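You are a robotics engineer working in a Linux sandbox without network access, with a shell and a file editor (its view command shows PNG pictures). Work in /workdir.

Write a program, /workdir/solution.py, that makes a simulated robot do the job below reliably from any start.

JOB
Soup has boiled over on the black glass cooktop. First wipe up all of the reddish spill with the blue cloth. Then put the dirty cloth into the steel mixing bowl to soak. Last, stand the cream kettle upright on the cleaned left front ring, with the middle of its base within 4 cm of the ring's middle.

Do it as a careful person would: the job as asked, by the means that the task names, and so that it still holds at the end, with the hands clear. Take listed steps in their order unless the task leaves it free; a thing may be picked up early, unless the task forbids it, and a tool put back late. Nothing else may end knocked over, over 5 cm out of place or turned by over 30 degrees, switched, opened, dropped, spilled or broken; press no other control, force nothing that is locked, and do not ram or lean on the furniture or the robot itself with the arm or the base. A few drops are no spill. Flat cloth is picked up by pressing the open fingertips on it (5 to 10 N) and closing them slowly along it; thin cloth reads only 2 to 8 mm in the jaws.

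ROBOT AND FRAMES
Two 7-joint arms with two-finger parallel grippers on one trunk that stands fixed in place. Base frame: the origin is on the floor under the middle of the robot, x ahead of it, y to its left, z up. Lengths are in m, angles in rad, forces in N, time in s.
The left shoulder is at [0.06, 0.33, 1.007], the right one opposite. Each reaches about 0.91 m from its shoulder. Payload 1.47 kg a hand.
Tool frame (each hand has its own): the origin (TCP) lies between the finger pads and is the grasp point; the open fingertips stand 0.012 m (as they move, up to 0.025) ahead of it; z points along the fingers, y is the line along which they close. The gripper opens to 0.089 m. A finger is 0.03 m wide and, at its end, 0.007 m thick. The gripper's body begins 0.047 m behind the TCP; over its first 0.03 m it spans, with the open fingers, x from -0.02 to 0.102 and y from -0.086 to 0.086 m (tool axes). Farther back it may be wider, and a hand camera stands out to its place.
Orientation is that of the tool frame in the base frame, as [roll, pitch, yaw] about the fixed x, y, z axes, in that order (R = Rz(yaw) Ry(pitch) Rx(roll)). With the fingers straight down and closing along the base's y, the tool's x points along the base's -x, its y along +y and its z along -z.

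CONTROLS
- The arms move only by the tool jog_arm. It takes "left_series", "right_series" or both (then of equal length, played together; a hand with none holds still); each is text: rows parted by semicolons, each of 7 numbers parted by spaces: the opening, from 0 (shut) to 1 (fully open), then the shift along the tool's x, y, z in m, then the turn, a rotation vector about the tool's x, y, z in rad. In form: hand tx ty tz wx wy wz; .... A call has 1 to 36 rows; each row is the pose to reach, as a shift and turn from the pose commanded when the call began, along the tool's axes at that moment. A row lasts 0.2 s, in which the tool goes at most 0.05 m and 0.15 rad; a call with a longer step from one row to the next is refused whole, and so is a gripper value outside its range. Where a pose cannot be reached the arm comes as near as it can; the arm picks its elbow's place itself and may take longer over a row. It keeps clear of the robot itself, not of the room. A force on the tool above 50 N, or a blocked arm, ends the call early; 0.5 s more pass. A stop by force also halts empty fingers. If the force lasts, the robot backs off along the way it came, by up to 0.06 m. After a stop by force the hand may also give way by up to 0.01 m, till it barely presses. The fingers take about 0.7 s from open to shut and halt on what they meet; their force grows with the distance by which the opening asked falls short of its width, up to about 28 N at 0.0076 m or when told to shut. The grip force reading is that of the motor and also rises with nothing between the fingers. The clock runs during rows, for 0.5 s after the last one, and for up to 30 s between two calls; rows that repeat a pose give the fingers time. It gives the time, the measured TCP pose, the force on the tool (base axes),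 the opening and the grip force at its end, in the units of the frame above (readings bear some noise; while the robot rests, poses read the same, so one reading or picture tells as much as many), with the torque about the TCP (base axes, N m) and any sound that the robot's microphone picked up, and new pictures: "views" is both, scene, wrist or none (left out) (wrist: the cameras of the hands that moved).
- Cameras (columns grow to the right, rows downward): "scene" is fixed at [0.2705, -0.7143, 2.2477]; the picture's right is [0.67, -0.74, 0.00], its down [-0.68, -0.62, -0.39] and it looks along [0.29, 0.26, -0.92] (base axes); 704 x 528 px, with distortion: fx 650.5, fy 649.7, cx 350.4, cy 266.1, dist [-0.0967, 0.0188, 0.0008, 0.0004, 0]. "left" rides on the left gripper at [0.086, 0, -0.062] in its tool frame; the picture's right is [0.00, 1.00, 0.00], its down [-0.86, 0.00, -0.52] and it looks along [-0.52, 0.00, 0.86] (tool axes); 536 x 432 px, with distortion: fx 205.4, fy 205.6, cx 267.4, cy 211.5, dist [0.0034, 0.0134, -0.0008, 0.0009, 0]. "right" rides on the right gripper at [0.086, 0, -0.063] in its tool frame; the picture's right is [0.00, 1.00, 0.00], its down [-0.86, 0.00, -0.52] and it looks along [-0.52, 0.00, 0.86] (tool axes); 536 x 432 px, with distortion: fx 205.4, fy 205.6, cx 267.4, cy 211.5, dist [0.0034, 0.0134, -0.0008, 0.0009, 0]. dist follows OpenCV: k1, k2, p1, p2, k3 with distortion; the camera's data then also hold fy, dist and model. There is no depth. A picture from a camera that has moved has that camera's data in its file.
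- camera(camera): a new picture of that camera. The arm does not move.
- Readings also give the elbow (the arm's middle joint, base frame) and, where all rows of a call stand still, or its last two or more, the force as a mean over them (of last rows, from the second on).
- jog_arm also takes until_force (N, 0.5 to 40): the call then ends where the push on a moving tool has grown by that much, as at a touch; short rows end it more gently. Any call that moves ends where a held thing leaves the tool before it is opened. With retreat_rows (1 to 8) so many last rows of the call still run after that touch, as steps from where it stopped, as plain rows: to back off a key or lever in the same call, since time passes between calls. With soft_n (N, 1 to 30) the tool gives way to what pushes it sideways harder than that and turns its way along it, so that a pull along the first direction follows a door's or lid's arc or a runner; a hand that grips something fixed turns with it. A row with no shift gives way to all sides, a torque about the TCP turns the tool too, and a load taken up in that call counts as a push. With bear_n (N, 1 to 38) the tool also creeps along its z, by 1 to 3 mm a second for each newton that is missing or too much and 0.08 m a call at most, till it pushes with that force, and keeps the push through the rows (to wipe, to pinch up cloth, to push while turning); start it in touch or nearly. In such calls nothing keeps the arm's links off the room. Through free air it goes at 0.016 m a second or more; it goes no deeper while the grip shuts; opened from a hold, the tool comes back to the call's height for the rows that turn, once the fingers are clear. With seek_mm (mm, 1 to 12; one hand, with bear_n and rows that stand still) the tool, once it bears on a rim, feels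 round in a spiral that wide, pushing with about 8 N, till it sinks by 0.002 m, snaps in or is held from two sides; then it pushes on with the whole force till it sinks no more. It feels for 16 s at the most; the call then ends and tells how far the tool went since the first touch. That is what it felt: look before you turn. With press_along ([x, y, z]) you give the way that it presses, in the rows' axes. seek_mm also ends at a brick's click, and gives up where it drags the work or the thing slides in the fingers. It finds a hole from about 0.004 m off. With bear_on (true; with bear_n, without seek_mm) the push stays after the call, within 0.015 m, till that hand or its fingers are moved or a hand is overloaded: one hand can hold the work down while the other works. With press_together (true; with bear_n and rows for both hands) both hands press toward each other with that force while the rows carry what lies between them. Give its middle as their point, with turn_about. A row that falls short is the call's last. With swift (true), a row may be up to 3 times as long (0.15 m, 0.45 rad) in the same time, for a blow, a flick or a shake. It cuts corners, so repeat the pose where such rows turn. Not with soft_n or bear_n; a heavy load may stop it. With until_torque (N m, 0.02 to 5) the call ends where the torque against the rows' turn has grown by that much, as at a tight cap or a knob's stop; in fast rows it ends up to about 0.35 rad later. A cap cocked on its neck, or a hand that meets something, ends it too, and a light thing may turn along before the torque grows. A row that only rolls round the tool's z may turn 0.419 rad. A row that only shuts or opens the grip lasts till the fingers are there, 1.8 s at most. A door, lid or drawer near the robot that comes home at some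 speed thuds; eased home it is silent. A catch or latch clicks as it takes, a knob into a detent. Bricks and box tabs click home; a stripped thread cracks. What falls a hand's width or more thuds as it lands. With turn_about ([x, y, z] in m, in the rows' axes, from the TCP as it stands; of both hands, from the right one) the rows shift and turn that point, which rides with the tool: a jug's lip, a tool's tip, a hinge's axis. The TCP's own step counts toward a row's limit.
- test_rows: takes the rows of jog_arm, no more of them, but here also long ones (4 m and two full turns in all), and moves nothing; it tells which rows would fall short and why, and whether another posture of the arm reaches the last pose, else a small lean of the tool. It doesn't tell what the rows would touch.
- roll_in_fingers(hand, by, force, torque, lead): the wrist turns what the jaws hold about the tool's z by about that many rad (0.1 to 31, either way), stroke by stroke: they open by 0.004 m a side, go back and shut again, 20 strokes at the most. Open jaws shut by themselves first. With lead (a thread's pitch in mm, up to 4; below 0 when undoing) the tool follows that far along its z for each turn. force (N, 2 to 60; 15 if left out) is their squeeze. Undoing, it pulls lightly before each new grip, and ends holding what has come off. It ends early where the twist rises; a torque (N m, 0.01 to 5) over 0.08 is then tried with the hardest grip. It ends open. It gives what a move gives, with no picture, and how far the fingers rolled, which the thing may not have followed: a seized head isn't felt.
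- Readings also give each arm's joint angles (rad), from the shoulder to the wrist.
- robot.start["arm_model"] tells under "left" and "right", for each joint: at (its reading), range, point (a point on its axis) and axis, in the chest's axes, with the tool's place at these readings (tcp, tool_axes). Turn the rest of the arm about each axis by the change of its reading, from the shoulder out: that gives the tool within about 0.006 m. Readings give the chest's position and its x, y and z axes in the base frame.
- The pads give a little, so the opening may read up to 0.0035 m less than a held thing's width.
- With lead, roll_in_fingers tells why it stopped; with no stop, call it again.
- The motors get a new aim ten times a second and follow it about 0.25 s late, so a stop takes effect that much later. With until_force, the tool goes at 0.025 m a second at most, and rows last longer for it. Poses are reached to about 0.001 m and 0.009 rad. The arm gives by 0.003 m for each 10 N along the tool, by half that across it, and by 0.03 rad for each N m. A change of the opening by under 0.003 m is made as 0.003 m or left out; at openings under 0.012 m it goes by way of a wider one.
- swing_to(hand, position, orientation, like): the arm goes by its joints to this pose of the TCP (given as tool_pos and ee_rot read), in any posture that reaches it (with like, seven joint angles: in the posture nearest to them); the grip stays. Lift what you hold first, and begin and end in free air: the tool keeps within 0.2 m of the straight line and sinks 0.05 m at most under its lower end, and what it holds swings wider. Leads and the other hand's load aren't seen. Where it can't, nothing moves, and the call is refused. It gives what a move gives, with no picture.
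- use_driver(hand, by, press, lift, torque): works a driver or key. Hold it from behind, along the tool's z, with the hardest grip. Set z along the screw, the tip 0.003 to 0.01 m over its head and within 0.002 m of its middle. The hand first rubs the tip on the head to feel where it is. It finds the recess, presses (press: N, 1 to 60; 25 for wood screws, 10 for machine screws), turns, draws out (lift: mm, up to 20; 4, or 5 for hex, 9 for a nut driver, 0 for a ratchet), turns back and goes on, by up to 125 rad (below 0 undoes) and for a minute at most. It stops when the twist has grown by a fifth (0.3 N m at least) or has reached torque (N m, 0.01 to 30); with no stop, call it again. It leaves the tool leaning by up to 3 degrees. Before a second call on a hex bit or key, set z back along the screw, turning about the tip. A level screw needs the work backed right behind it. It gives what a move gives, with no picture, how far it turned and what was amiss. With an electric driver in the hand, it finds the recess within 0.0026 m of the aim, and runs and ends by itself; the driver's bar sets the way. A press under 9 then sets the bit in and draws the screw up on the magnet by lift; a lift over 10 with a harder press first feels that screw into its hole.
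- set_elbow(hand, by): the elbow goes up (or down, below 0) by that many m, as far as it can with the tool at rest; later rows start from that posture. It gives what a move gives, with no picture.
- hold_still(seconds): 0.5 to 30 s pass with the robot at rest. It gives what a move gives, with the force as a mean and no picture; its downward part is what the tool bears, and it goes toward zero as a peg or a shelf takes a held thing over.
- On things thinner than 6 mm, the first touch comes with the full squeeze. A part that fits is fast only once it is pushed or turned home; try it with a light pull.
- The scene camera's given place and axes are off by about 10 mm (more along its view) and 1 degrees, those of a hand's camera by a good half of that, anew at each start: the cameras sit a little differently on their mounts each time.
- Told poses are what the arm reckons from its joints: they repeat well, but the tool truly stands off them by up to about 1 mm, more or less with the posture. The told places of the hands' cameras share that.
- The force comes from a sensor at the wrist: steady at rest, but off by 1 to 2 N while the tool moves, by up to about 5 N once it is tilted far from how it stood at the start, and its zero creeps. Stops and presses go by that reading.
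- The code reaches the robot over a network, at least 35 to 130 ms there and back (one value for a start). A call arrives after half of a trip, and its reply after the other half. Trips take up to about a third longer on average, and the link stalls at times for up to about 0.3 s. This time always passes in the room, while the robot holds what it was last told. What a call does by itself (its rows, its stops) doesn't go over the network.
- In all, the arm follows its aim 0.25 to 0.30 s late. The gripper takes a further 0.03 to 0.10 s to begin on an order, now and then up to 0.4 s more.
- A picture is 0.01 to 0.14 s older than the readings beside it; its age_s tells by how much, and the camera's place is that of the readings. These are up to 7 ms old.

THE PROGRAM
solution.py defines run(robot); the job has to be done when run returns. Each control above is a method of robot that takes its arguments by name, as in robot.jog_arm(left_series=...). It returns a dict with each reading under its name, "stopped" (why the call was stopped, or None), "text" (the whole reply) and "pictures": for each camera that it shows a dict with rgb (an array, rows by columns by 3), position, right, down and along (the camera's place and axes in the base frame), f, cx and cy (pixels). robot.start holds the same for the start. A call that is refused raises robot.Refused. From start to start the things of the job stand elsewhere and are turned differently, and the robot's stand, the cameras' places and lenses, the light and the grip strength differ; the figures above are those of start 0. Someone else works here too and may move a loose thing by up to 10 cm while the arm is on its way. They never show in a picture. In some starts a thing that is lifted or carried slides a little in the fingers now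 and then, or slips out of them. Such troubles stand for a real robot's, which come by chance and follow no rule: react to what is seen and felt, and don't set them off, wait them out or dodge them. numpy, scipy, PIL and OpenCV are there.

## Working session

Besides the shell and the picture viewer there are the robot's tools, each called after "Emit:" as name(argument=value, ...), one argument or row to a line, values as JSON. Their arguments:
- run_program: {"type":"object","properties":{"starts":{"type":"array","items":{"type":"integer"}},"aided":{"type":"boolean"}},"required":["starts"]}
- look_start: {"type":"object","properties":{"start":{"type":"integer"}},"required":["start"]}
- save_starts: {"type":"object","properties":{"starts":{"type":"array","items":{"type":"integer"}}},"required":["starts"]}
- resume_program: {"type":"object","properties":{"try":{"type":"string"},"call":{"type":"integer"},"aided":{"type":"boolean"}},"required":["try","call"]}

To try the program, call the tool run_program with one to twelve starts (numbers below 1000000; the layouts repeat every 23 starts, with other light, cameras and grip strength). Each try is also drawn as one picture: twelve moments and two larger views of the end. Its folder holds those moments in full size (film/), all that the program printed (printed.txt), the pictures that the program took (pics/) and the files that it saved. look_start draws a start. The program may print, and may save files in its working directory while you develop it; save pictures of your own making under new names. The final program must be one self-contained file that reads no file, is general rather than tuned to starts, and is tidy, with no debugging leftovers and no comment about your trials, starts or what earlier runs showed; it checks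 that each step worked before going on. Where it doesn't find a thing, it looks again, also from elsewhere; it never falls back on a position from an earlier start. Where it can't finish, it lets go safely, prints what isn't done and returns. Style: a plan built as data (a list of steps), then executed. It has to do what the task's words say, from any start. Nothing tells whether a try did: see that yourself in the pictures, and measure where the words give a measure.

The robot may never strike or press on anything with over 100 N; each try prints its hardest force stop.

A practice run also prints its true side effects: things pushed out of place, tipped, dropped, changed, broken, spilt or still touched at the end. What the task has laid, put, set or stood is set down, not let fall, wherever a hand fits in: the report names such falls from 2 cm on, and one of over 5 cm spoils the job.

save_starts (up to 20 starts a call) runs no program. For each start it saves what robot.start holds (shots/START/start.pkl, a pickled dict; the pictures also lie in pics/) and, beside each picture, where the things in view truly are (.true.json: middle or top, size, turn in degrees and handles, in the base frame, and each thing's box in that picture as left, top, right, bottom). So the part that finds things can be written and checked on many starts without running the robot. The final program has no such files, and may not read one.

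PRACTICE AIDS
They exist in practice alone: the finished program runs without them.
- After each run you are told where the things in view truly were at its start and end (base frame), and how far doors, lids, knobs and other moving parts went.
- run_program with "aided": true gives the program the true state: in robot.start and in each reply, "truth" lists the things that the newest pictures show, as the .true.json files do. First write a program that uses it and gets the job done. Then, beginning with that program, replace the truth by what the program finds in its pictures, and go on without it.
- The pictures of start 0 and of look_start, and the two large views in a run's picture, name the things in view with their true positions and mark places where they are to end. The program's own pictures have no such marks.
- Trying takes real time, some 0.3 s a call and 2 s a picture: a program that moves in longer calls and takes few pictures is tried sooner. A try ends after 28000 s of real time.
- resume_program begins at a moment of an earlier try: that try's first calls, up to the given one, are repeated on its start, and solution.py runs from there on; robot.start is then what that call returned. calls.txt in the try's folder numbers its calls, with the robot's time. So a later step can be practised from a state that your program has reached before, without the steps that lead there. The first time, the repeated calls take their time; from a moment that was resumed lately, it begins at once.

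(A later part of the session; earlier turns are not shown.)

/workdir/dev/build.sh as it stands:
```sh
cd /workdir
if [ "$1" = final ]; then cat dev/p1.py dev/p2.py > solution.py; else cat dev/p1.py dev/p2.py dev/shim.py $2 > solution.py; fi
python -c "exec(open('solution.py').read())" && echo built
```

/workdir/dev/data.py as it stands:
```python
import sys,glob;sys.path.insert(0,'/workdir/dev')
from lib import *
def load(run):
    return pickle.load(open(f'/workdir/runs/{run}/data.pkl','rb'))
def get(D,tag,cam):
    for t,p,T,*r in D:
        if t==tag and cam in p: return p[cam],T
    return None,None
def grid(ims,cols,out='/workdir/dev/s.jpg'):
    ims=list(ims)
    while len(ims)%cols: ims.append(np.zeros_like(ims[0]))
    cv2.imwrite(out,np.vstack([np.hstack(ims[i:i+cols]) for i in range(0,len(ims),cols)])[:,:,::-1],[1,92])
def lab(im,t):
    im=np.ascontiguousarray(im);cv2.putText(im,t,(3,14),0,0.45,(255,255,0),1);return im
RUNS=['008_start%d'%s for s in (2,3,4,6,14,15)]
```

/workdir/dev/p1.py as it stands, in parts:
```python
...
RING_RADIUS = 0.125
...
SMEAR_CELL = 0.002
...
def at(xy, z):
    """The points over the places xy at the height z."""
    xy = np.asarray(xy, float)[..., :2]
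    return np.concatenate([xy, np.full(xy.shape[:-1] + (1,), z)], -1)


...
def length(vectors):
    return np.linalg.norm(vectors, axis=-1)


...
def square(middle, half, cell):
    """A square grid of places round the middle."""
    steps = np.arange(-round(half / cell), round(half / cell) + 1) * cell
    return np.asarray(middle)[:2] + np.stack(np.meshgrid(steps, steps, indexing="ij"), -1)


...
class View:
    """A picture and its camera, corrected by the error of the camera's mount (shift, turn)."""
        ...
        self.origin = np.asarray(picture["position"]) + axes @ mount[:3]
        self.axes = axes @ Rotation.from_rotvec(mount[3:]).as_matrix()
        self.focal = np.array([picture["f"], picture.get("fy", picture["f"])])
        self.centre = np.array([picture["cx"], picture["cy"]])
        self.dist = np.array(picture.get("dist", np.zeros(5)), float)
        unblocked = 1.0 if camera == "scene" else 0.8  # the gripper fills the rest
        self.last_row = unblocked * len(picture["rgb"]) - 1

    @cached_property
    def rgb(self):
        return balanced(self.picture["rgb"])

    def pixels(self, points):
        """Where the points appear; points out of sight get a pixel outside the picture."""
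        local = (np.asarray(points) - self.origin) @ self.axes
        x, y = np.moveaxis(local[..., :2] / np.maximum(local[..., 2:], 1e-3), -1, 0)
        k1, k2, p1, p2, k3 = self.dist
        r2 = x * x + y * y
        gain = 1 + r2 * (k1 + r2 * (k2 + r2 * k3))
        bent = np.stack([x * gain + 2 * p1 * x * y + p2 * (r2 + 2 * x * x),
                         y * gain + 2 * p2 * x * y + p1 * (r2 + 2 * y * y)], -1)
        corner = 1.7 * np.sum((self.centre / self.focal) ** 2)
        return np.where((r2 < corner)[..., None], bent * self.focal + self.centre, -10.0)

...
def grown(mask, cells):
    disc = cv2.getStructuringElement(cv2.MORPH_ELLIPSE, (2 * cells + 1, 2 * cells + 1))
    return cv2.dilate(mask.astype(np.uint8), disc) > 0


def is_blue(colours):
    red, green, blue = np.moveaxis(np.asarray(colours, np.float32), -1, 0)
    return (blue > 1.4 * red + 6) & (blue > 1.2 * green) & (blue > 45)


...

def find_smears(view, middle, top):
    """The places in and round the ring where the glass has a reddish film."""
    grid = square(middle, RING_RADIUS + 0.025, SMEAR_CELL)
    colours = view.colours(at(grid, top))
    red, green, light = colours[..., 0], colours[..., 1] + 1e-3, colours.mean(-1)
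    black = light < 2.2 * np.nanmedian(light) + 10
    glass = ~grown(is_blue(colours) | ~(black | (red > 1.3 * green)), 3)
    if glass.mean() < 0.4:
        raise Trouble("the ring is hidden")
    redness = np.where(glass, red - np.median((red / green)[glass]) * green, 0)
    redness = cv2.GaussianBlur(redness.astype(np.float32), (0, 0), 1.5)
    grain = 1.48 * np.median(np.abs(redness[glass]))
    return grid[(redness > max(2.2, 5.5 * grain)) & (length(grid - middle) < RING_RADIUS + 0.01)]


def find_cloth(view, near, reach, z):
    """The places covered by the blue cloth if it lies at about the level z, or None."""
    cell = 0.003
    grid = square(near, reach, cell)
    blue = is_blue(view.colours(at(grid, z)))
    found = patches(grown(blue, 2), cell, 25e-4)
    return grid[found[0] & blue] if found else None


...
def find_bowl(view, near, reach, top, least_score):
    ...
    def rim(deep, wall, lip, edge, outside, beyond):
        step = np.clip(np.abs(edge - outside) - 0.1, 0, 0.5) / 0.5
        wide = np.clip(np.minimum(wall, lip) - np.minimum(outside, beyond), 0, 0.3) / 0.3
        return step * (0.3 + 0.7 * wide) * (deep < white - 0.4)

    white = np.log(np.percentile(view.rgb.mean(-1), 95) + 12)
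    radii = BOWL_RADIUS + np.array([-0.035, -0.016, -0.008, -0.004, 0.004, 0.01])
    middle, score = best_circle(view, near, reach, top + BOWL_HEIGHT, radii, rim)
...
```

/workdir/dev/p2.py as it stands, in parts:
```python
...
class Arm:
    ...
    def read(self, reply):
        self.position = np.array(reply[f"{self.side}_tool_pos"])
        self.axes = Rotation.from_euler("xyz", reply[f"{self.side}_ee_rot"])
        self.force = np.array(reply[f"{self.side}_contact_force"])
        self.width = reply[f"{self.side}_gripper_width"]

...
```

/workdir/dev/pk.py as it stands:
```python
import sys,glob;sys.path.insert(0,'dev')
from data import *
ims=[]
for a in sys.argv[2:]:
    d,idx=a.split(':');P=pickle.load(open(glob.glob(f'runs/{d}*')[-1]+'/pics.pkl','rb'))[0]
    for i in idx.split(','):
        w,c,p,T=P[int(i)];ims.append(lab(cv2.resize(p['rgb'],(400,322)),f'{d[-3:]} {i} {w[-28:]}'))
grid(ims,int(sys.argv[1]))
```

View /workdir/dev/s.jpg

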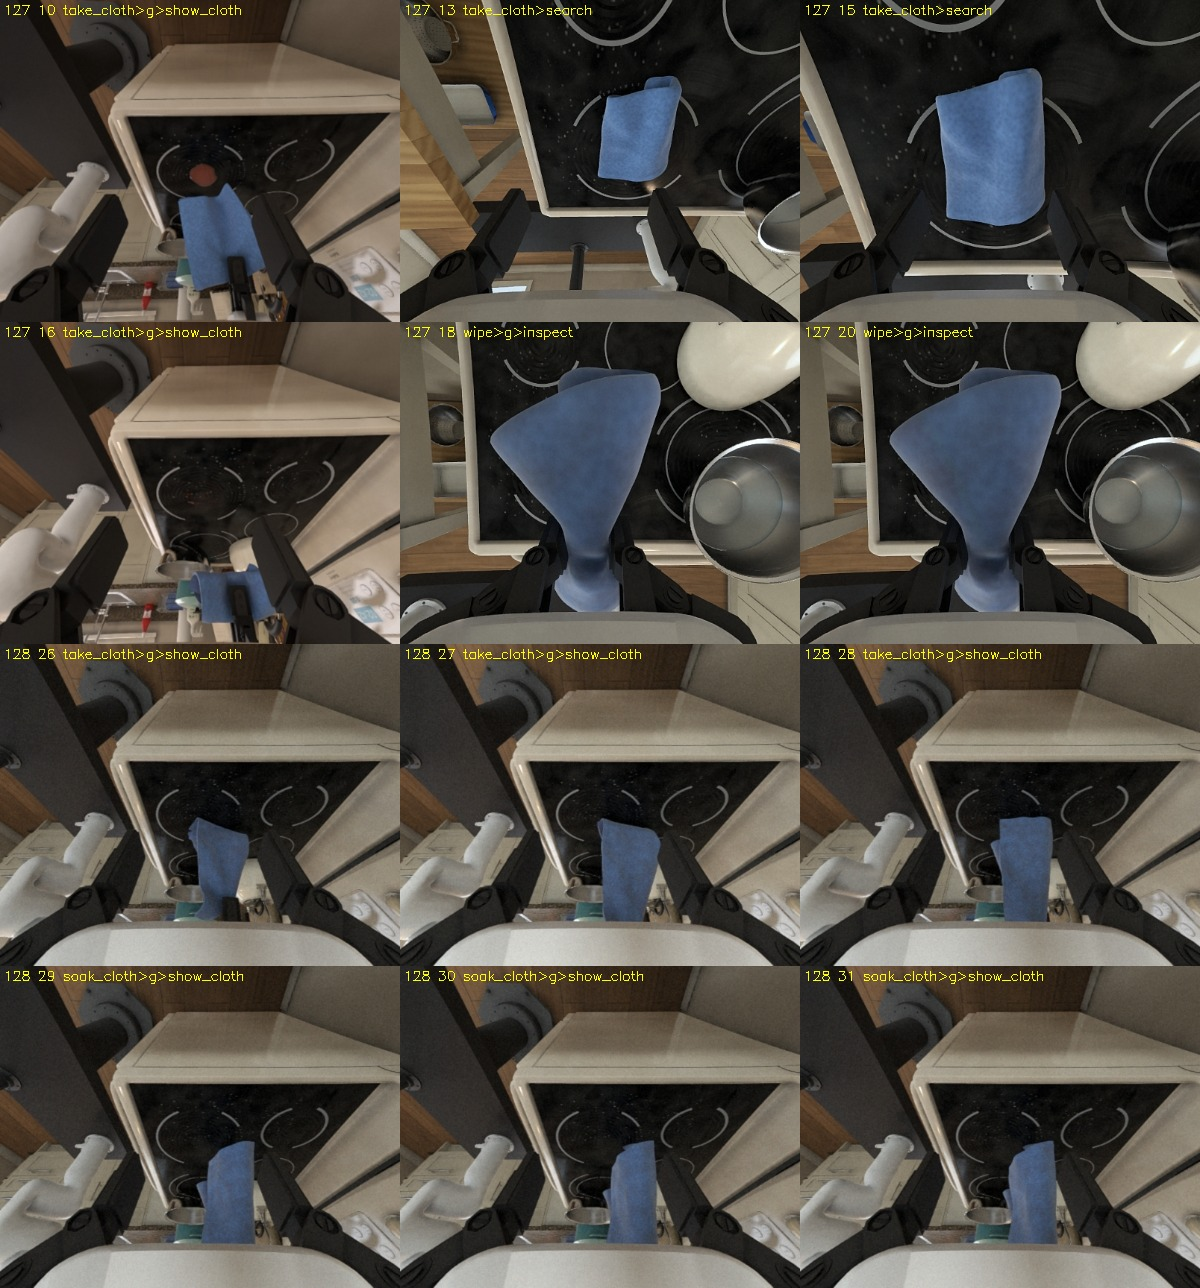

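```bash
cd /workdir && cut -c1-170 runs/015_start128/log.txt | sed -n 80,152p; python dev/pk.py 3 015_start128:20,22,23,24,25,35 015_start126:10,11,12,13,14,15
```

```text
62 t146.8 soak_cloth>g>show_cloth>move [ 0.596 -0.112  1.152] f [-0.1  0.3 -0.8] w 0.0117 el [ 0.209 -0.248  1.251] 
63 pic 20 left soak_cloth>g>show_cloth
      find_hanging_cloth (array([ 0.494, -0.112,  0.958]), array([ 0.667, -0.112,  1.126]))
64 t148.7 soak_cloth>g>_a_show>move [ 0.536 -0.111  1.236] f [ 0.1  0.3 -0.7] w 0.0117 el [ 0.171 -0.261  1.274] 
65 t151.5 soak_cloth>g>_a_show>move [ 0.513 -0.358  1.235] f [-0.4  0.1 -0.8] w 0.0117 el [ 0.143 -0.324  1.293] 
66 t153.3 soak_cloth>g>_a_show>_drop>grip [ 0.513 -0.356  1.235] f [-0.1  0.2 -0.1] w 0.0533 el [ 0.142 -0.324  1.293] 
67 t154.5 soak_cloth>g>_a_show>_drop>grip [ 0.514 -0.356  1.235] f [-0.2  0.3  0. ] w 0.0533 el [ 0.142 -0.324  1.293] 
68 t157.5 soak_cloth>g>_a_show>_drop>grip [ 0.514 -0.356  1.235] f [-0.1  0.3  0. ] w 0.0 el [ 0.142 -0.324  1.293] 
PRINT DROPPED at [ 0.514 -0.356  1.235]
69 pic 21 scene soak_cloth>follow_bowl
      best_circle (array([ 0.5  , -0.464]), 0.33)
70 t160.9 soak_cloth>move [ 0.537 -0.113  1.24 ] f [-0.1  0.2  0.1] w 0.0 el [ 0.18  -0.255  1.269] 
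71 t165.5 soak_cloth>move [ 0.517 -0.466  1.239] f [-0.4  0.4 -0.2] w 0.0 el [ 0.176 -0.341  1.281] 
PRINT Could not put the cloth into the bowl: the cloth is not in the fingers
72 t167.1 take_cloth>grip [ 0.517 -0.466  1.239] f [-0.4  0.6 -0.2] w 0.0889 el [ 0.176 -0.341  1.281] 
73 pic 22 scene take_cloth>follow_bowl
      best_circle (array([ 0.502, -0.466]), 0.82)
74 pic 23 right take_cloth>search
      find_cloth (array([ 0.512, -0.291]), 111)
75 t170.1 take_cloth>move [ 0.513 -0.264  1.085] f [0.2 0.4 0. ] w 0.0889 el [ 0.05  -0.358  1.303] 
76 pic 24 right take_cloth>search
      find_cloth (array([ 0.504, -0.317]), 192)
77 t171.5 take_cloth>move [ 0.504 -0.265  1.025] f [0.  0.5 0.1] w 0.0889 el [ 0.044 -0.361  1.303] 
78 pic 25 right take_cloth>search
      find_cloth (array([ 0.497, -0.335]), 234)
79 t172.8 take_cloth>move [ 0.495 -0.265  0.995] f [-0.1  0.2  0. ] w 0.0889 el [ 0.041 -0.363  1.302] 
80 t175.2 take_cloth>feel [ 0.496 -0.265  0.965] f [0.4 0.3 2.7] w 0.0892 el [ 0.05  -0.358  1.303] stopped in row 9 (right hand): the force on the tool changed by as muc
81 t176.6 take_cloth>grip [ 0.496 -0.265  0.961] f [ 0.1 -0.7  5.2] w 0.0897 el [ 0.051 -0.357  1.303] 
82 t199.5 take_cloth>grip [ 0.497 -0.264  0.954] f [-0.1  2.1  7.8] w 0.0299 el [ 0.053 -0.355  1.303] 
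   TRUTH blue microfiber cloth [ 0.508 -0.314  0.934] -> [ 0.507 -0.276  0.935] None None
83 t201.3 take_cloth>move [ 0.476 -0.264  0.998] f [ 0.2  0.2 -0.5] w 0.0296 el [ 0.022 -0.371  1.299] 
84 t203.7 take_cloth>rise>move [ 0.476 -0.265  1.115] f [-0.2  0.1 -0.6] w 0.0296 el [ 0.063 -0.348  1.304] 
85 t205.1 take_cloth>g>show_cloth>rise>move [ 0.476 -0.265  1.149] f [-0.2  0.1 -0.4] w 0.0296 el [ 0.068 -0.345  1.304] 
86 t208.1 take_cloth>g>show_cloth>move [ 0.596 -0.112  1.149] f [-0.2  0.  -0.6] w 0.0296 el [ 0.214 -0.252  1.25 ] 
87 pic 26 left take_cloth>g>show_cloth
      find_hanging_cloth (array([ 0.509, -0.112,  0.913]), array([ 0.662, -0.112,  1.126]))
88 t209.6 take_cloth>g>show_cloth>rise>move [ 0.596 -0.113  1.191] f [ 0.2  0.3 -0.6] w 0.0296 el [ 0.192 -0.259  1.264] 
89 t210.5 take_cloth>g>show_cloth>move [ 0.597 -0.112  1.191] f [ 0.2  0.3 -0.4] w 0.0296 el [ 0.193 -0.258  1.263] 
90 pic 27 left take_cloth>g>show_cloth
      find_hanging_cloth (array([ 0.534, -0.112,  0.919]), array([ 0.696, -0.112,  1.126]))
91 t212.2 take_cloth>g>show_cloth>rise>move [ 0.597 -0.112  1.227] f [ 0.5  0.4 -0.4] w 0.0296 el [ 0.175 -0.264  1.274] 
92 t213.2 take_cloth>g>show_cloth>move [ 0.596 -0.112  1.227] f [ 0.4  0.4 -0.4] w 0.0296 el [ 0.181 -0.262  1.27 ] 
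93 pic 28 left take_cloth>g>show_cloth
      find_hanging_cloth (array([ 0.521, -0.112,  0.901]), array([ 0.68 , -0.112,  1.126]))
94 t214.8 soak_cloth>g>show_cloth>rise>move [ 0.596 -0.112  1.282] f [ 0.6  0.5 -0.5] w 0.0296 el [ 0.158 -0.271  1.282] 
95 t215.8 soak_cloth>g>show_cloth>move [ 0.597 -0.112  1.281] f [ 0.5  0.2 -0.2] w 0.0296 el [ 0.157 -0.271  1.282] 
96 pic 29 left soak_cloth>g>show_cloth
      find_hanging_cloth (array([ 0.537, -0.112,  0.913]), array([ 0.684, -0.112,  1.126]))
97 t216.8 soak_cloth>g>show_cloth>rise>move [ 0.596 -0.112  1.296] f [ 0.8  0.1 -0.3] w 0.0296 el [ 0.15  -0.274  1.285] 
98 t217.8 soak_cloth>g>show_cloth>move [ 0.596 -0.112  1.295] f [ 0.7  0.3 -0.3] w 0.0296 el [ 0.147 -0.276  1.287] 
99 pic 30 left soak_cloth>g>show_cloth
      find_hanging_cloth (array([ 0.551, -0.112,  0.909]), array([ 0.695, -0.112,  1.125]))
100 t218.9 soak_cloth>g>show_cloth>move [ 0.596 -0.112  1.296] f [ 0.6  0.3 -0.2] w 0.0296 el [ 0.15  -0.274  1.285] 
101 pic 31 left soak_cloth>g>show_cloth
      find_hanging_cloth (array([ 0.551, -0.112,  0.91 ]), array([ 0.695, -0.112,  1.126]))
102 pic 32 scene soak_cloth>follow_bowl
      best_circle (array([ 0.502, -0.466]), 0.81)
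103 t221.4 soak_cloth>move [ 0.535 -0.111  1.431] f [ 0.9  0.2 -0.1] w 0.0291 el [ 0.1   -0.301  1.301] 
104 t226.0 soak_cloth>move [ 0.488 -0.466  1.432] f [ 0.9  0.3 -0.1] w 0.0291 el [ 0.069 -0.381  1.3  ] 
105 pic 33 right soak_cloth>search
      best_circle (array([ 0.508, -0.466]), 0.45)
106 t230.5 soak_cloth>move [ 0.492 -0.465  1.105] f [-0.2 -0.1 -0.2] w 0.0289 el [ 0.081 -0.367  1.302] 
107 pic 34 right soak_cloth>search
      best_circle (array([ 0.5 , -0.47]), 0.47)
108 t232.8 soak_cloth>move [ 0.485 -0.47   1.025] f [-0.3  0.1  0.1] w 0.0289 el [ 0.07  -0.379  1.301] 
109 t235.2 soak_cloth>feel [ 0.485 -0.469  0.986] f [-0.2  0.  -0.2] w 0.0289 el [ 0.077 -0.373  1.301] 
110 t242.2 soak_cloth>grip [ 0.485 -0.469  0.986] f [-0.2  0.1 -0.2] w 0.0619 el [ 0.077 -0.373  1.301] 
111 t244.8 soak_cloth>rise>move [ 0.485 -0.47   1.115] f [-0.4  0.1 -0.3] w 0.0619 el [ 0.075 -0.375  1.301] 
112 t246.2 soak_cloth>grip [ 0.485 -0.47   1.115] f [-0.5  0.1 -0.3] w 0.0889 el [ 0.075 -0.375  1.301] 
113 t248.6 cloth_soaks>move [ 0.48  -0.47   1.215] f [0.4 0.3 0.1] w 0.0889 el [-0.052 -0.443  1.258] 
114 pic 35 right cloth_soaks
      best_circle (array([ 0.506, -0.466]), 0.79)
      find_cloth (array([ 0.507, -0.457]), 162)
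```

View /workdir/dev/s.jpg

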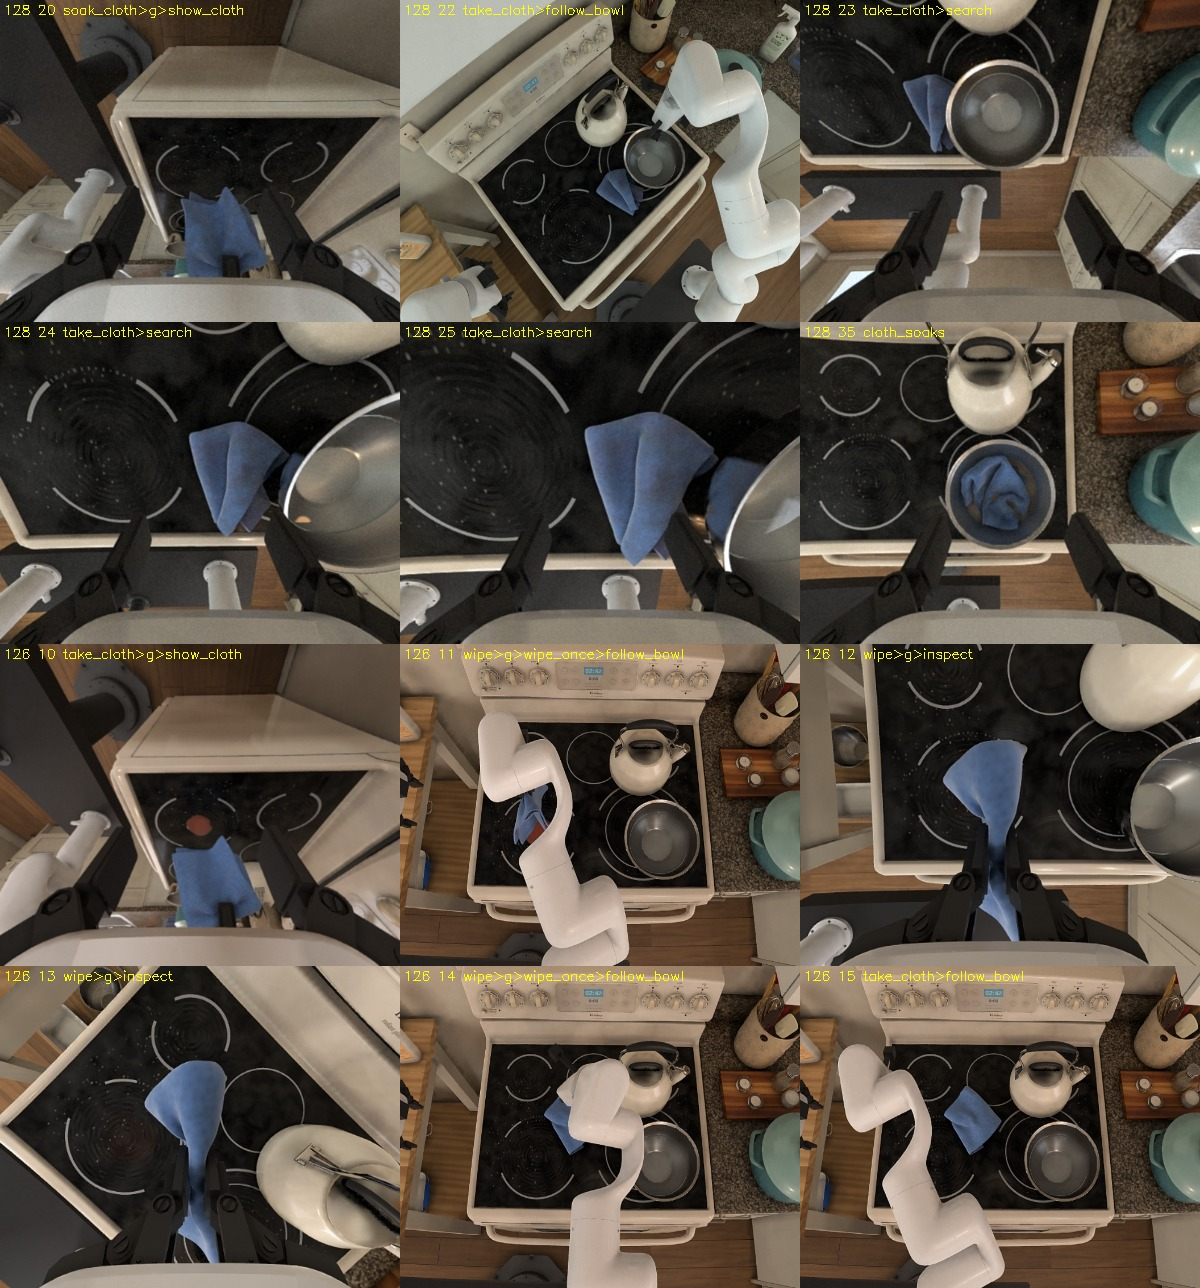

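```bash
cd /workdir && python - <<'E'
import json,glob
for f in sorted(glob.glob('shots/[0-9]/pics/*scene*.true.json'))[:5] or sorted(glob.glob('shots/[0-9]/*scene*.true.json'))[:5]:
    t=json.load(open(f))
    for x in (t['things'] if isinstance(t,dict) else t):
        if 'cloth' in x['name'] or 'bowl' in x['name']: print({k:v for k,v in x.items() if k!='box'})
E
cat > dev/t11.py <<'E'
import sys,glob,pickle;sys.path.insert(0,'dev')
import numpy as np
exec(open('dev/p1.py').read())
def smears(view, middle, top):
    grid = square(middle, RING_RADIUS + 0.025, SMEAR_CELL)
    colours = view.colours(at(grid, top))
    red, green, light = colours[..., 0], colours[..., 1] + 1e-3, colours.mean(-1)
    bare=np.isfinite(light)&~is_blue(colours)
    if bare.mean()<0.1: return bare&False,bare&False,0
    black = light < 2.2 * np.median(light[bare]) + 10
    glass = ~grown(~(bare & (black | (red > 1.3 * green))), 3)
    if glass.mean()<0.1: return bare&False,bare&False,0
    redness = np.where(glass, red - np.median((red / green)[glass]) * green, 0)
    redness = cv2.GaussianBlur(redness.astype(np.float32), (0, 0), 1.5)
    grain = 1.48 * np.median(np.abs(redness[glass]))
    r=length(grid-middle)
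    return glass[r<0.1], ((redness > max(2.2, 5.5 * grain)) & (r < RING_RADIUS + 0.01)),grain
for d in sorted(glob.glob('runs/01[1-5]_start*')):
    try: P,mounts,ring,top=pickle.load(open(d+'/pics.pkl','rb'))
    except Exception: continue
    out=[]
    for w,c,p,T in P:
        if 'inspect' in w:
            g,s,gr=smears(View(c,p,mounts),ring,top); out.append('%s %.2f %4.1f'%(c[0],g.mean(),s.sum()*0.04))
    print(d[5:],' | '.join(out[:8]))
E
python dev/t11.py
```

```text
{'name': 'blue microfiber cloth', 'centre': [0.752, -0.169, 0.921], 'corners': [[0.849, -0.315, 0.927], [0.813, 0.003, 0.918], [0.654, -0.022, 0.918], [0.687, -0.343, 0.918]], 'top_z': 0.929, 'own_corners': [[0.687, -0.343, 0.918], [0.7, -0.342, 0.925], [0.656, -0.023, 0.924], [0.654, -0.022, 0.918]], 'lies_open': 0.52}
{'name': 'steel mixing bowl', 'centre': [0.496, -0.448, 0.965], 'size': [0.22, 0.217, 0.1], 'yaw': 22.0, 'tilt': 0, 'foot_top_z': [0.915, 1.015]}
{'name': 'blue microfiber cloth', 'centre': [0.752, -0.119, 0.921], 'corners': [[0.849, -0.265, 0.927], [0.813, 0.053, 0.918], [0.654, 0.028, 0.918], [0.687, -0.293, 0.918]], 'top_z': 0.929, 'own_corners': [[0.687, -0.293, 0.918], [0.7, -0.292, 0.925], [0.656, 0.027, 0.924], [0.654, 0.028, 0.918]], 'lies_open': 0.52}
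{'name': 'steel mixing bowl', 'centre': [0.506, -0.444, 0.965], 'size': [0.22, 0.217, 0.1], 'yaw': 84.0, 'tilt': 0, 'foot_top_z': [0.915, 1.015]}
{'name': 'blue microfiber cloth', 'centre': [0.752, -0.119, 0.921], 'corners': [[0.849, -0.265, 0.927], [0.813, 0.053, 0.918], [0.654, 0.028, 0.918], [0.687, -0.293, 0.918]], 'top_z': 0.929, 'own_corners': [[0.687, -0.293, 0.918], [0.7, -0.292, 0.925], [0.656, 0.027, 0.924], [0.654, 0.028, 0.918]], 'lies_open': 0.52}
{'name': 'steel mixing bowl', 'centre': [0.458, -0.536, 0.965], 'size': [0.22, 0.217, 0.1], 'yaw': 92.0, 'tilt': 0, 'foot_top_z': [0.915, 1.015]}
{'name': 'blue microfiber cloth', 'centre': [0.802, -0.119, 0.921], 'corners': [[0.899, -0.265, 0.927], [0.863, 0.053, 0.918], [0.704, 0.028, 0.918], [0.737, -0.293, 0.918]], 'top_z': 0.929, 'own_corners': [[0.737, -0.293, 0.918], [0.75, -0.292, 0.925], [0.706, 0.027, 0.924], [0.704, 0.028, 0.918]], 'lies_open': 0.52}
{'name': 'steel mixing bowl', 'centre': [0.514, -0.471, 0.965], 'size': [0.22, 0.217, 0.1], 'yaw': -92.0, 'tilt': 0, 'foot_top_z': [0.915, 1.015]}
{'name': 'blue microfiber cloth', 'centre': [0.752, -0.169, 0.921], 'corners': [[0.849, -0.315, 0.927], [0.813, 0.003, 0.918], [0.654, -0.022, 0.918], [0.687, -0.343, 0.918]], 'top_z': 0.929, 'own_corners': [[0.687, -0.343, 0.918], [0.7, -0.342, 0.925], [0.656, -0.023, 0.924], [0.654, -0.022, 0.918]], 'lies_open': 0.52}
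{'name': 'steel mixing bowl', 'centre': [0.452, -0.426, 0.965], 'size': [0.22, 0.217, 0.1], 'yaw': -176.0, 'tilt': 0, 'foot_top_z': [0.915, 1.015]}
011_start104 s 0.97 101.9 | r 0.98 93.6 | l 0.98 42.1 | s 0.97  0.0 | r 0.98  0.0 | l 0.97  0.0 | s 0.98  0.0 | r 0.97  0.0
011_start105 s 0.96 86.9 | r 0.86 67.0 | l 1.00  6.0 | s 0.95  0.0 | r 0.86  0.0 | l 1.00  0.0 | s 0.95  0.0 | r 0.88  0.0
011_start106 s 0.95 70.4 | r 0.92 75.6 | l 0.97 47.5 | s 0.94  0.0 | r 0.93  0.0 | l 0.97  0.0 | s 0.94  0.0 | r 0.93  0.0
011_start107 s 0.62 68.8 | r 0.81 68.8 | l 1.00 12.0 | s 0.59  0.0 | r 0.82  0.0 | l 1.00  0.0 | s 0.56  0.0 | r 0.82  0.0
011_start108 s 0.95 73.9 | r 0.94 65.6 | l 1.00  5.0 | s 0.95  0.0 | r 0.95  0.0 | l 1.00  0.0 | s 0.95  0.0 | r 0.95  0.0
011_start109 s 0.87 78.0 | r 0.90 74.4 | l 1.00  8.8 | s 0.86  0.0 | r 0.91  0.0 | l 1.00  0.0 | s 0.85  0.0 | r 0.93  0.0
011_start110 s 0.96 119.9 | r 0.96 121.5 | l 1.00 15.0 | s 0.96  0.0 | r 0.96  0.0 | l 1.00  0.0
011_start111 s 0.60 43.2 | r 0.95 82.4 | l 0.99  0.0 | s 0.54  0.0 | r 0.94  0.0 | l 0.99  0.0 | s 0.54  0.0 | r 0.93  0.0
011_start112 s 0.94 78.8 | r 0.89 83.4 | l 0.99  6.4 | s 0.95  0.0 | r 0.89  0.0 | l 0.98  0.0 | s 0.94  0.0 | r 0.90  0.0
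011_start113 s 0.77 92.1 | r 0.82 81.8 | l 1.00  9.8 | s 0.75  0.0 | r 0.82  0.0 | l 1.00  0.0 | s 0.75  0.0 | r 0.84  0.0
011_start114 s 0.92 81.0 | r 0.95 111.9 | l 1.00  4.1 | s 0.90  0.0 | r 0.95  0.0 | l 1.00  0.0 | s 0.90  0.0 | r 0.96  0.0
011_start115 s 0.49 27.4 | r 0.96 78.3 | l 0.98  8.8 | s 0.48  0.0 | r 0.97  0.0 | l 0.98  0.0 | s 0.49  0.0 | r 0.96  0.0
014_start106 s 0.94 71.3 | r 0.92 81.6 | l 0.99 46.8 | s 0.95  0.0 | r 0.92  0.0 | l 0.98  0.0 | s 0.94  0.0 | r 0.93  0.0
014_start110 s 0.96 80.7 | r 0.84 80.9 | l 1.00 13.2 | s 0.96  0.0 | r 0.80  0.0 | l 1.00  0.0 | s 0.96  0.0 | r 0.82  0.0
014_start116 s 0.94 109.2 | r 0.92 70.4 | l 0.99  0.0 | s 0.94  0.0 | r 0.93  0.0 | l 0.98  0.0 | s 0.94  0.0 | r 0.94  0.0
014_start117 s 0.99 89.7 | r 0.89 89.0 | l 1.00  4.2 | s 0.98  0.0 | r 0.89  0.0 | l 1.00  0.0 | s 0.97  0.0 | r 0.91  0.0
014_start118 s 0.96 85.0 | r 0.85 96.3 | l 0.99 27.5 | s 0.95  0.0 | r 0.83  0.0 | l 0.99  0.0 | s 0.96  0.0 | r 0.82  0.0
014_start119 s 0.54 45.9 | r 0.90 84.1 | l 1.00 45.5 | s 0.54  0.0 | r 0.92  0.0 | l 1.00  0.0 | s 0.54  0.0 | r 0.93  0.0
014_start120 s 0.94 93.7 | r 0.93 106.5 | l 1.00 34.6 | s 0.94  0.0 | r 0.96  0.0 | l 1.00  0.0 | s 0.94  0.0 | r 0.93  0.0
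014_start121 s 0.97 105.6 | r 1.00 80.0 | l 0.99  2.4 | s 0.97  0.0 | r 0.99  0.0 | l 0.99  0.0 | s 0.97  0.0 | r 0.97  0.0
015_start126 r 0.31  3.8 | r 0.89 89.4 | r 0.04  0.0 | r 0.65  0.0 | r 0.10  0.0 | r 0.65  0.0
015_start127 r 0.00  0.0 | r 0.00  0.0 | r 0.00  0.0 | r 0.00  0.0 | r 0.00  0.0 | r 0.00  0.0 | r 0.00  0.0 | r 0.00  0.0
015_start128 r 0.42 12.2 | r 0.94 42.6 | r 0.42  0.0 | r 0.94  0.0 | r 0.40  0.0 | r 0.95  0.0
015_start129 r 0.41 14.6 | r 0.88 58.7 | r 0.42  0.0 | r 0.84  0.0 | r 0.42  0.0 | r 0.91  0.0
015_start130 r 0.26  5.2 | r 0.82 90.5 | r 0.27  0.0 | r 0.83  0.0 | r 0.27  0.0 | r 0.81  0.0
015_start131 r 0.42 14.4 | r 0.94 86.8 | r 0.41  0.0 | r 0.92  0.0 | r 0.40  0.0 | r 0.94  0.0
```

```bash
cd /workdir && cat dev/hood.py | head -30; cp dev/p1.py dev/p1.bak; cp dev/p2.py dev/p2.bak
python - <<'E'
import re
p1=open('dev/p1.py').read(); p2=open('dev/p2.py').read()
def sub(s,a,b):
    assert s.count(a)==1,(s.count(a),a); return s.replace(a,b)
def between(s,a,b,new):
    i=s.index(a); j=s.index(b,i); return s[:i]+new+s[j:]

p1=between(p1,'def find_smears','def find_cloth','''def find_smears(view, grid, top):
    """Which places of the grid the view shows as bare glass, and which have a reddish film."""
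    colours = view.colours(at(grid, top))
    red, green = colours[..., 0], colours[..., 1] + 1e-3
    light = np.nan_to_num(colours.mean(-1), nan=255.0)
    black = light < min(2.5 * np.percentile(light, 25) + 10, 0.6 * view.white)
    glass = ~grown(is_blue(colours) | ~(black | (red > 1.3 * green)), 3)
    if glass.mean() < 0.25:
        return np.zeros_like(glass), np.zeros_like(glass)
    redness = np.where(glass, red - np.median((red / green)[glass]) * green, 0)
    redness = cv2.GaussianBlur(redness.astype(np.float32), (0, 0), 1.5)
    grain = 1.48 * np.median(np.abs(redness[glass]))
    return glass, redness > max(2.2, 5.5 * grain)


''')
p1=sub(p1,'''    def pixels(self, points):''','''    @cached_property
    def white(self):
        return np.percentile(self.rgb.mean(-1), 95)

    def pixels(self, points):''')
p1=sub(p1,'''(deep < white - 0.4)

    white = np.log(np.percentile(view.rgb.mean(-1), 95) + 12)
''','''(deep < np.log(view.white + 12) - 0.4)

''')
open('dev/p1.py','w').write(p1)
E
cat > dev/t11.py <<'E'
import sys,glob,pickle;sys.path.insert(0,'dev')
import numpy as np
exec(open('dev/p1.py').read())
for d in sorted(sum((glob.glob(a) for a in sys.argv[1:]),[])):
    try: P,mounts,ring,top=pickle.load(open(d+'/pics.pkl','rb'))
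    except Exception: continue
    out=[];grid=square(ring,RING_RADIUS+0.025,SMEAR_CELL);r=length(grid-ring);U=[];rest=0
    for k,(w,c,p,T) in enumerate([x for x in P if 'inspect' in x[0]]):
        v=View(c,p,mounts);g,s=find_smears(v,grid,top); s=s&(r<RING_RADIUS+.01)
        if k<3: out.append('%s %.2f %5.1f w%3d'%(c[0],g[r<0.11].mean(),s.sum()*0.04,v.white));U.append(g)
        else: rest=max(rest,s.sum()*0.04)
    if len(U)==3: print(d[5:],' | '.join(out),'u2 %.2f u3 %.2f'%((U[0]|U[1])[r<0.11].mean(),(U[0]|U[1]|U[2])[r<0.11].mean()),'later max',rest)
E
python dev/t11.py 'runs/01[1-5]_start*'
```

```text
import pickle,cv2,numpy as np
def ray(pic,uv):
    K=np.array([[pic['f'],0,pic['cx']],[0,pic['fy'],pic['cy']],[0,0,1]])
    n=cv2.undistortPoints(np.array(uv,float).reshape(-1,1,2),K,np.array(pic['dist'],float)).reshape(-1,2)
    d=n[:,:1]*pic['right']+n[:,1:]*pic['down']+pic['along']
    return d/np.linalg.norm(d,axis=1,keepdims=True)
A=[];b=[]
for s,uv,ox in [(0,(400,100),.536),(0,(590,255),.536),(1,(520,80),.536),(3,(400,50),.586),(4,(250,125),.536),(7,(500,125),.586),(8,(150,215),.536),(10,(160,250),.586),(11,(500,48),.536),(2,(560,120),.536)]:
    p=pickle.load(open(f'shots/{s}/start.pkl','rb'))['pictures']['scene'];d=ray(p,uv)[0];o=p['position']-[ox,0,0]
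    print(s,[round(o[0]+(z-o[2])*d[0]/d[2],3) for z in (1.5,1.55,1.6,1.65,1.7)])
011_start104 s 0.97 100.1 w175 | r 0.96  93.6 w164 | l 0.97  40.5 w176 u2 1.00 u3 1.00 later max 0
011_start105 s 0.93  85.4 w189 | r 0.84  67.2 w157 | l 0.99   6.0 w147 u2 0.96 u3 0.99 later max 0
011_start106 s 0.93  67.7 w195 | r 0.90  75.6 w154 | l 0.96  48.0 w154 u2 0.96 u3 0.98 later max 0
011_start107 s 0.60  67.2 w214 | r 0.80  68.8 w185 | l 1.00  12.3 w176 u2 0.88 u3 1.00 later max 0
011_start108 s 0.93  73.0 w184 | r 0.92  65.8 w185 | l 1.00   4.7 w183 u2 0.95 u3 1.00 later max 0
011_start109 s 0.83  76.8 w173 | r 0.88  74.4 w171 | l 1.00   8.9 w148 u2 0.89 u3 1.00 later max 0
011_start110 s 0.95 118.4 w217 | r 0.94 122.9 w203 | l 1.00  14.7 w179 u2 0.98 u3 1.00 later max 0
011_start111 s 0.59  41.5 w186 | r 0.93  83.5 w167 | l 0.99   0.0 w188 u2 0.97 u3 1.00 later max 0
011_start112 s 0.93  75.5 w189 | r 0.88  84.6 w171 | l 0.97   6.7 w154 u2 0.98 u3 0.99 later max 0
011_start113 s 0.74  88.5 w211 | r 0.80  83.3 w191 | l 1.00   9.9 w177 u2 0.91 u3 1.00 later max 0
011_start114 s 0.86  76.8 w189 | r 0.93 112.5 w188 | l 0.99   4.2 w193 u2 0.96 u3 0.99 later max 0
011_start115 s 0.50  24.7 w150 | r 0.94  78.3 w149 | l 0.97   9.0 w144 u2 0.95 u3 0.98 later max 0
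014_start106 s 0.93  69.7 w195 | r 0.90  82.6 w159 | l 0.98  47.3 w164 u2 0.96 u3 0.98 later max 0
014_start110 s 0.95  79.3 w217 | r 0.83  81.0 w216 | l 0.99  13.5 w193 u2 0.98 u3 0.99 later max 0
014_start116 s 0.92 106.4 w200 | r 0.91  70.2 w165 | l 0.98   0.0 w183 u2 0.98 u3 0.99 later max 0
014_start117 s 0.96  89.3 w204 | r 0.88  90.8 w203 | l 0.99   4.6 w145 u2 0.99 u3 1.00 later max 0
014_start118 s 0.94  80.2 w180 | r 0.84  96.0 w167 | l 0.97  28.5 w143 u2 0.99 u3 0.99 later max 0
014_start119 s 0.55  43.4 w216 | r 0.88  84.1 w169 | l 1.00  45.3 w184 u2 0.94 u3 1.00 later max 0
014_start120 s 0.92  88.9 w181 | r 0.92 106.5 w162 | l 1.00  34.3 w173 u2 1.00 u3 1.00 later max 0
014_start121 s 0.96 102.6 w188 | r 0.97  80.0 w193 | l 0.98   2.5 w183 u2 1.00 u3 1.00 later max 0
015_start126 r 0.34   3.8 w178 | r 0.87  89.4 w179 | r 0.05   0.0 w193 u2 0.89 u3 0.89 later max 0
015_start127 r 0.00   0.0 w180 | r 0.00   0.0 w177 | r 0.00   0.0 w204 u2 0.00 u3 0.00 later max 0
015_start128 r 0.45  12.2 w174 | r 0.93  42.8 w168 | r 0.45   0.0 w179 u2 0.96 u3 0.96 later max 0
015_start129 r 0.45  14.6 w205 | r 0.87  60.3 w190 | r 0.44   0.0 w194 u2 0.96 u3 0.96 later max 0
015_start130 r 0.32   5.2 w214 | r 0.81  92.3 w182 | r 0.33   0.0 w205 u2 0.85 u3 0.85 later max 0
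015_start131 r 0.46  14.4 w226 | r 0.92  88.6 w195 | r 0.45   0.0 w214 u2 0.98 u3 0.98 later max 0
```

```bash
cd /workdir && python dev/hood.py; python dev/pk.py 3 014_start116:4 014_start117:4 014_start118:4 014_start119:4 014_start120:4 014_start121:4; ls runs/015_start128 runs/015_start128/film | head -40
```

```text
0 [np.float64(0.205), np.float64(0.174), np.float64(0.142), np.float64(0.111), np.float64(0.079)]
0 [np.float64(0.186), np.float64(0.155), np.float64(0.125), np.float64(0.095), np.float64(0.065)]
1 [np.float64(0.226), np.float64(0.19), np.float64(0.153), np.float64(0.117), np.float64(0.08)]
3 [np.float64(0.191), np.float64(0.162), np.float64(0.133), np.float64(0.104), np.float64(0.075)]
4 [np.float64(0.168), np.float64(0.143), np.float64(0.118), np.float64(0.093), np.float64(0.068)]
7 [np.float64(0.176), np.float64(0.147), np.float64(0.118), np.float64(0.089), np.float64(0.061)]
8 [np.float64(0.189), np.float64(0.161), np.float64(0.132), np.float64(0.104), np.float64(0.075)]
10 [np.float64(0.143), np.float64(0.123), np.float64(0.104), np.float64(0.085), np.float64(0.065)]
11 [np.float64(0.16), np.float64(0.132), np.float64(0.103), np.float64(0.075), np.float64(0.046)]
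2 [np.float64(0.22), np.float64(0.183), np.float64(0.146), np.float64(0.108), np.float64(0.071)]
runs/015_start128:
calls.txt
film
film.png
log.txt
pics
pics.pkl
printed.txt
solution.py

runs/015_start128/film:
00_0s.png
01_29s.png
02_30s.png
03_54s.png
04_71s.png
05_95s.png
06_112s.png
07_144s.png
08_167s.png
09_211s.png
10_245s.png
11_295s.png
```

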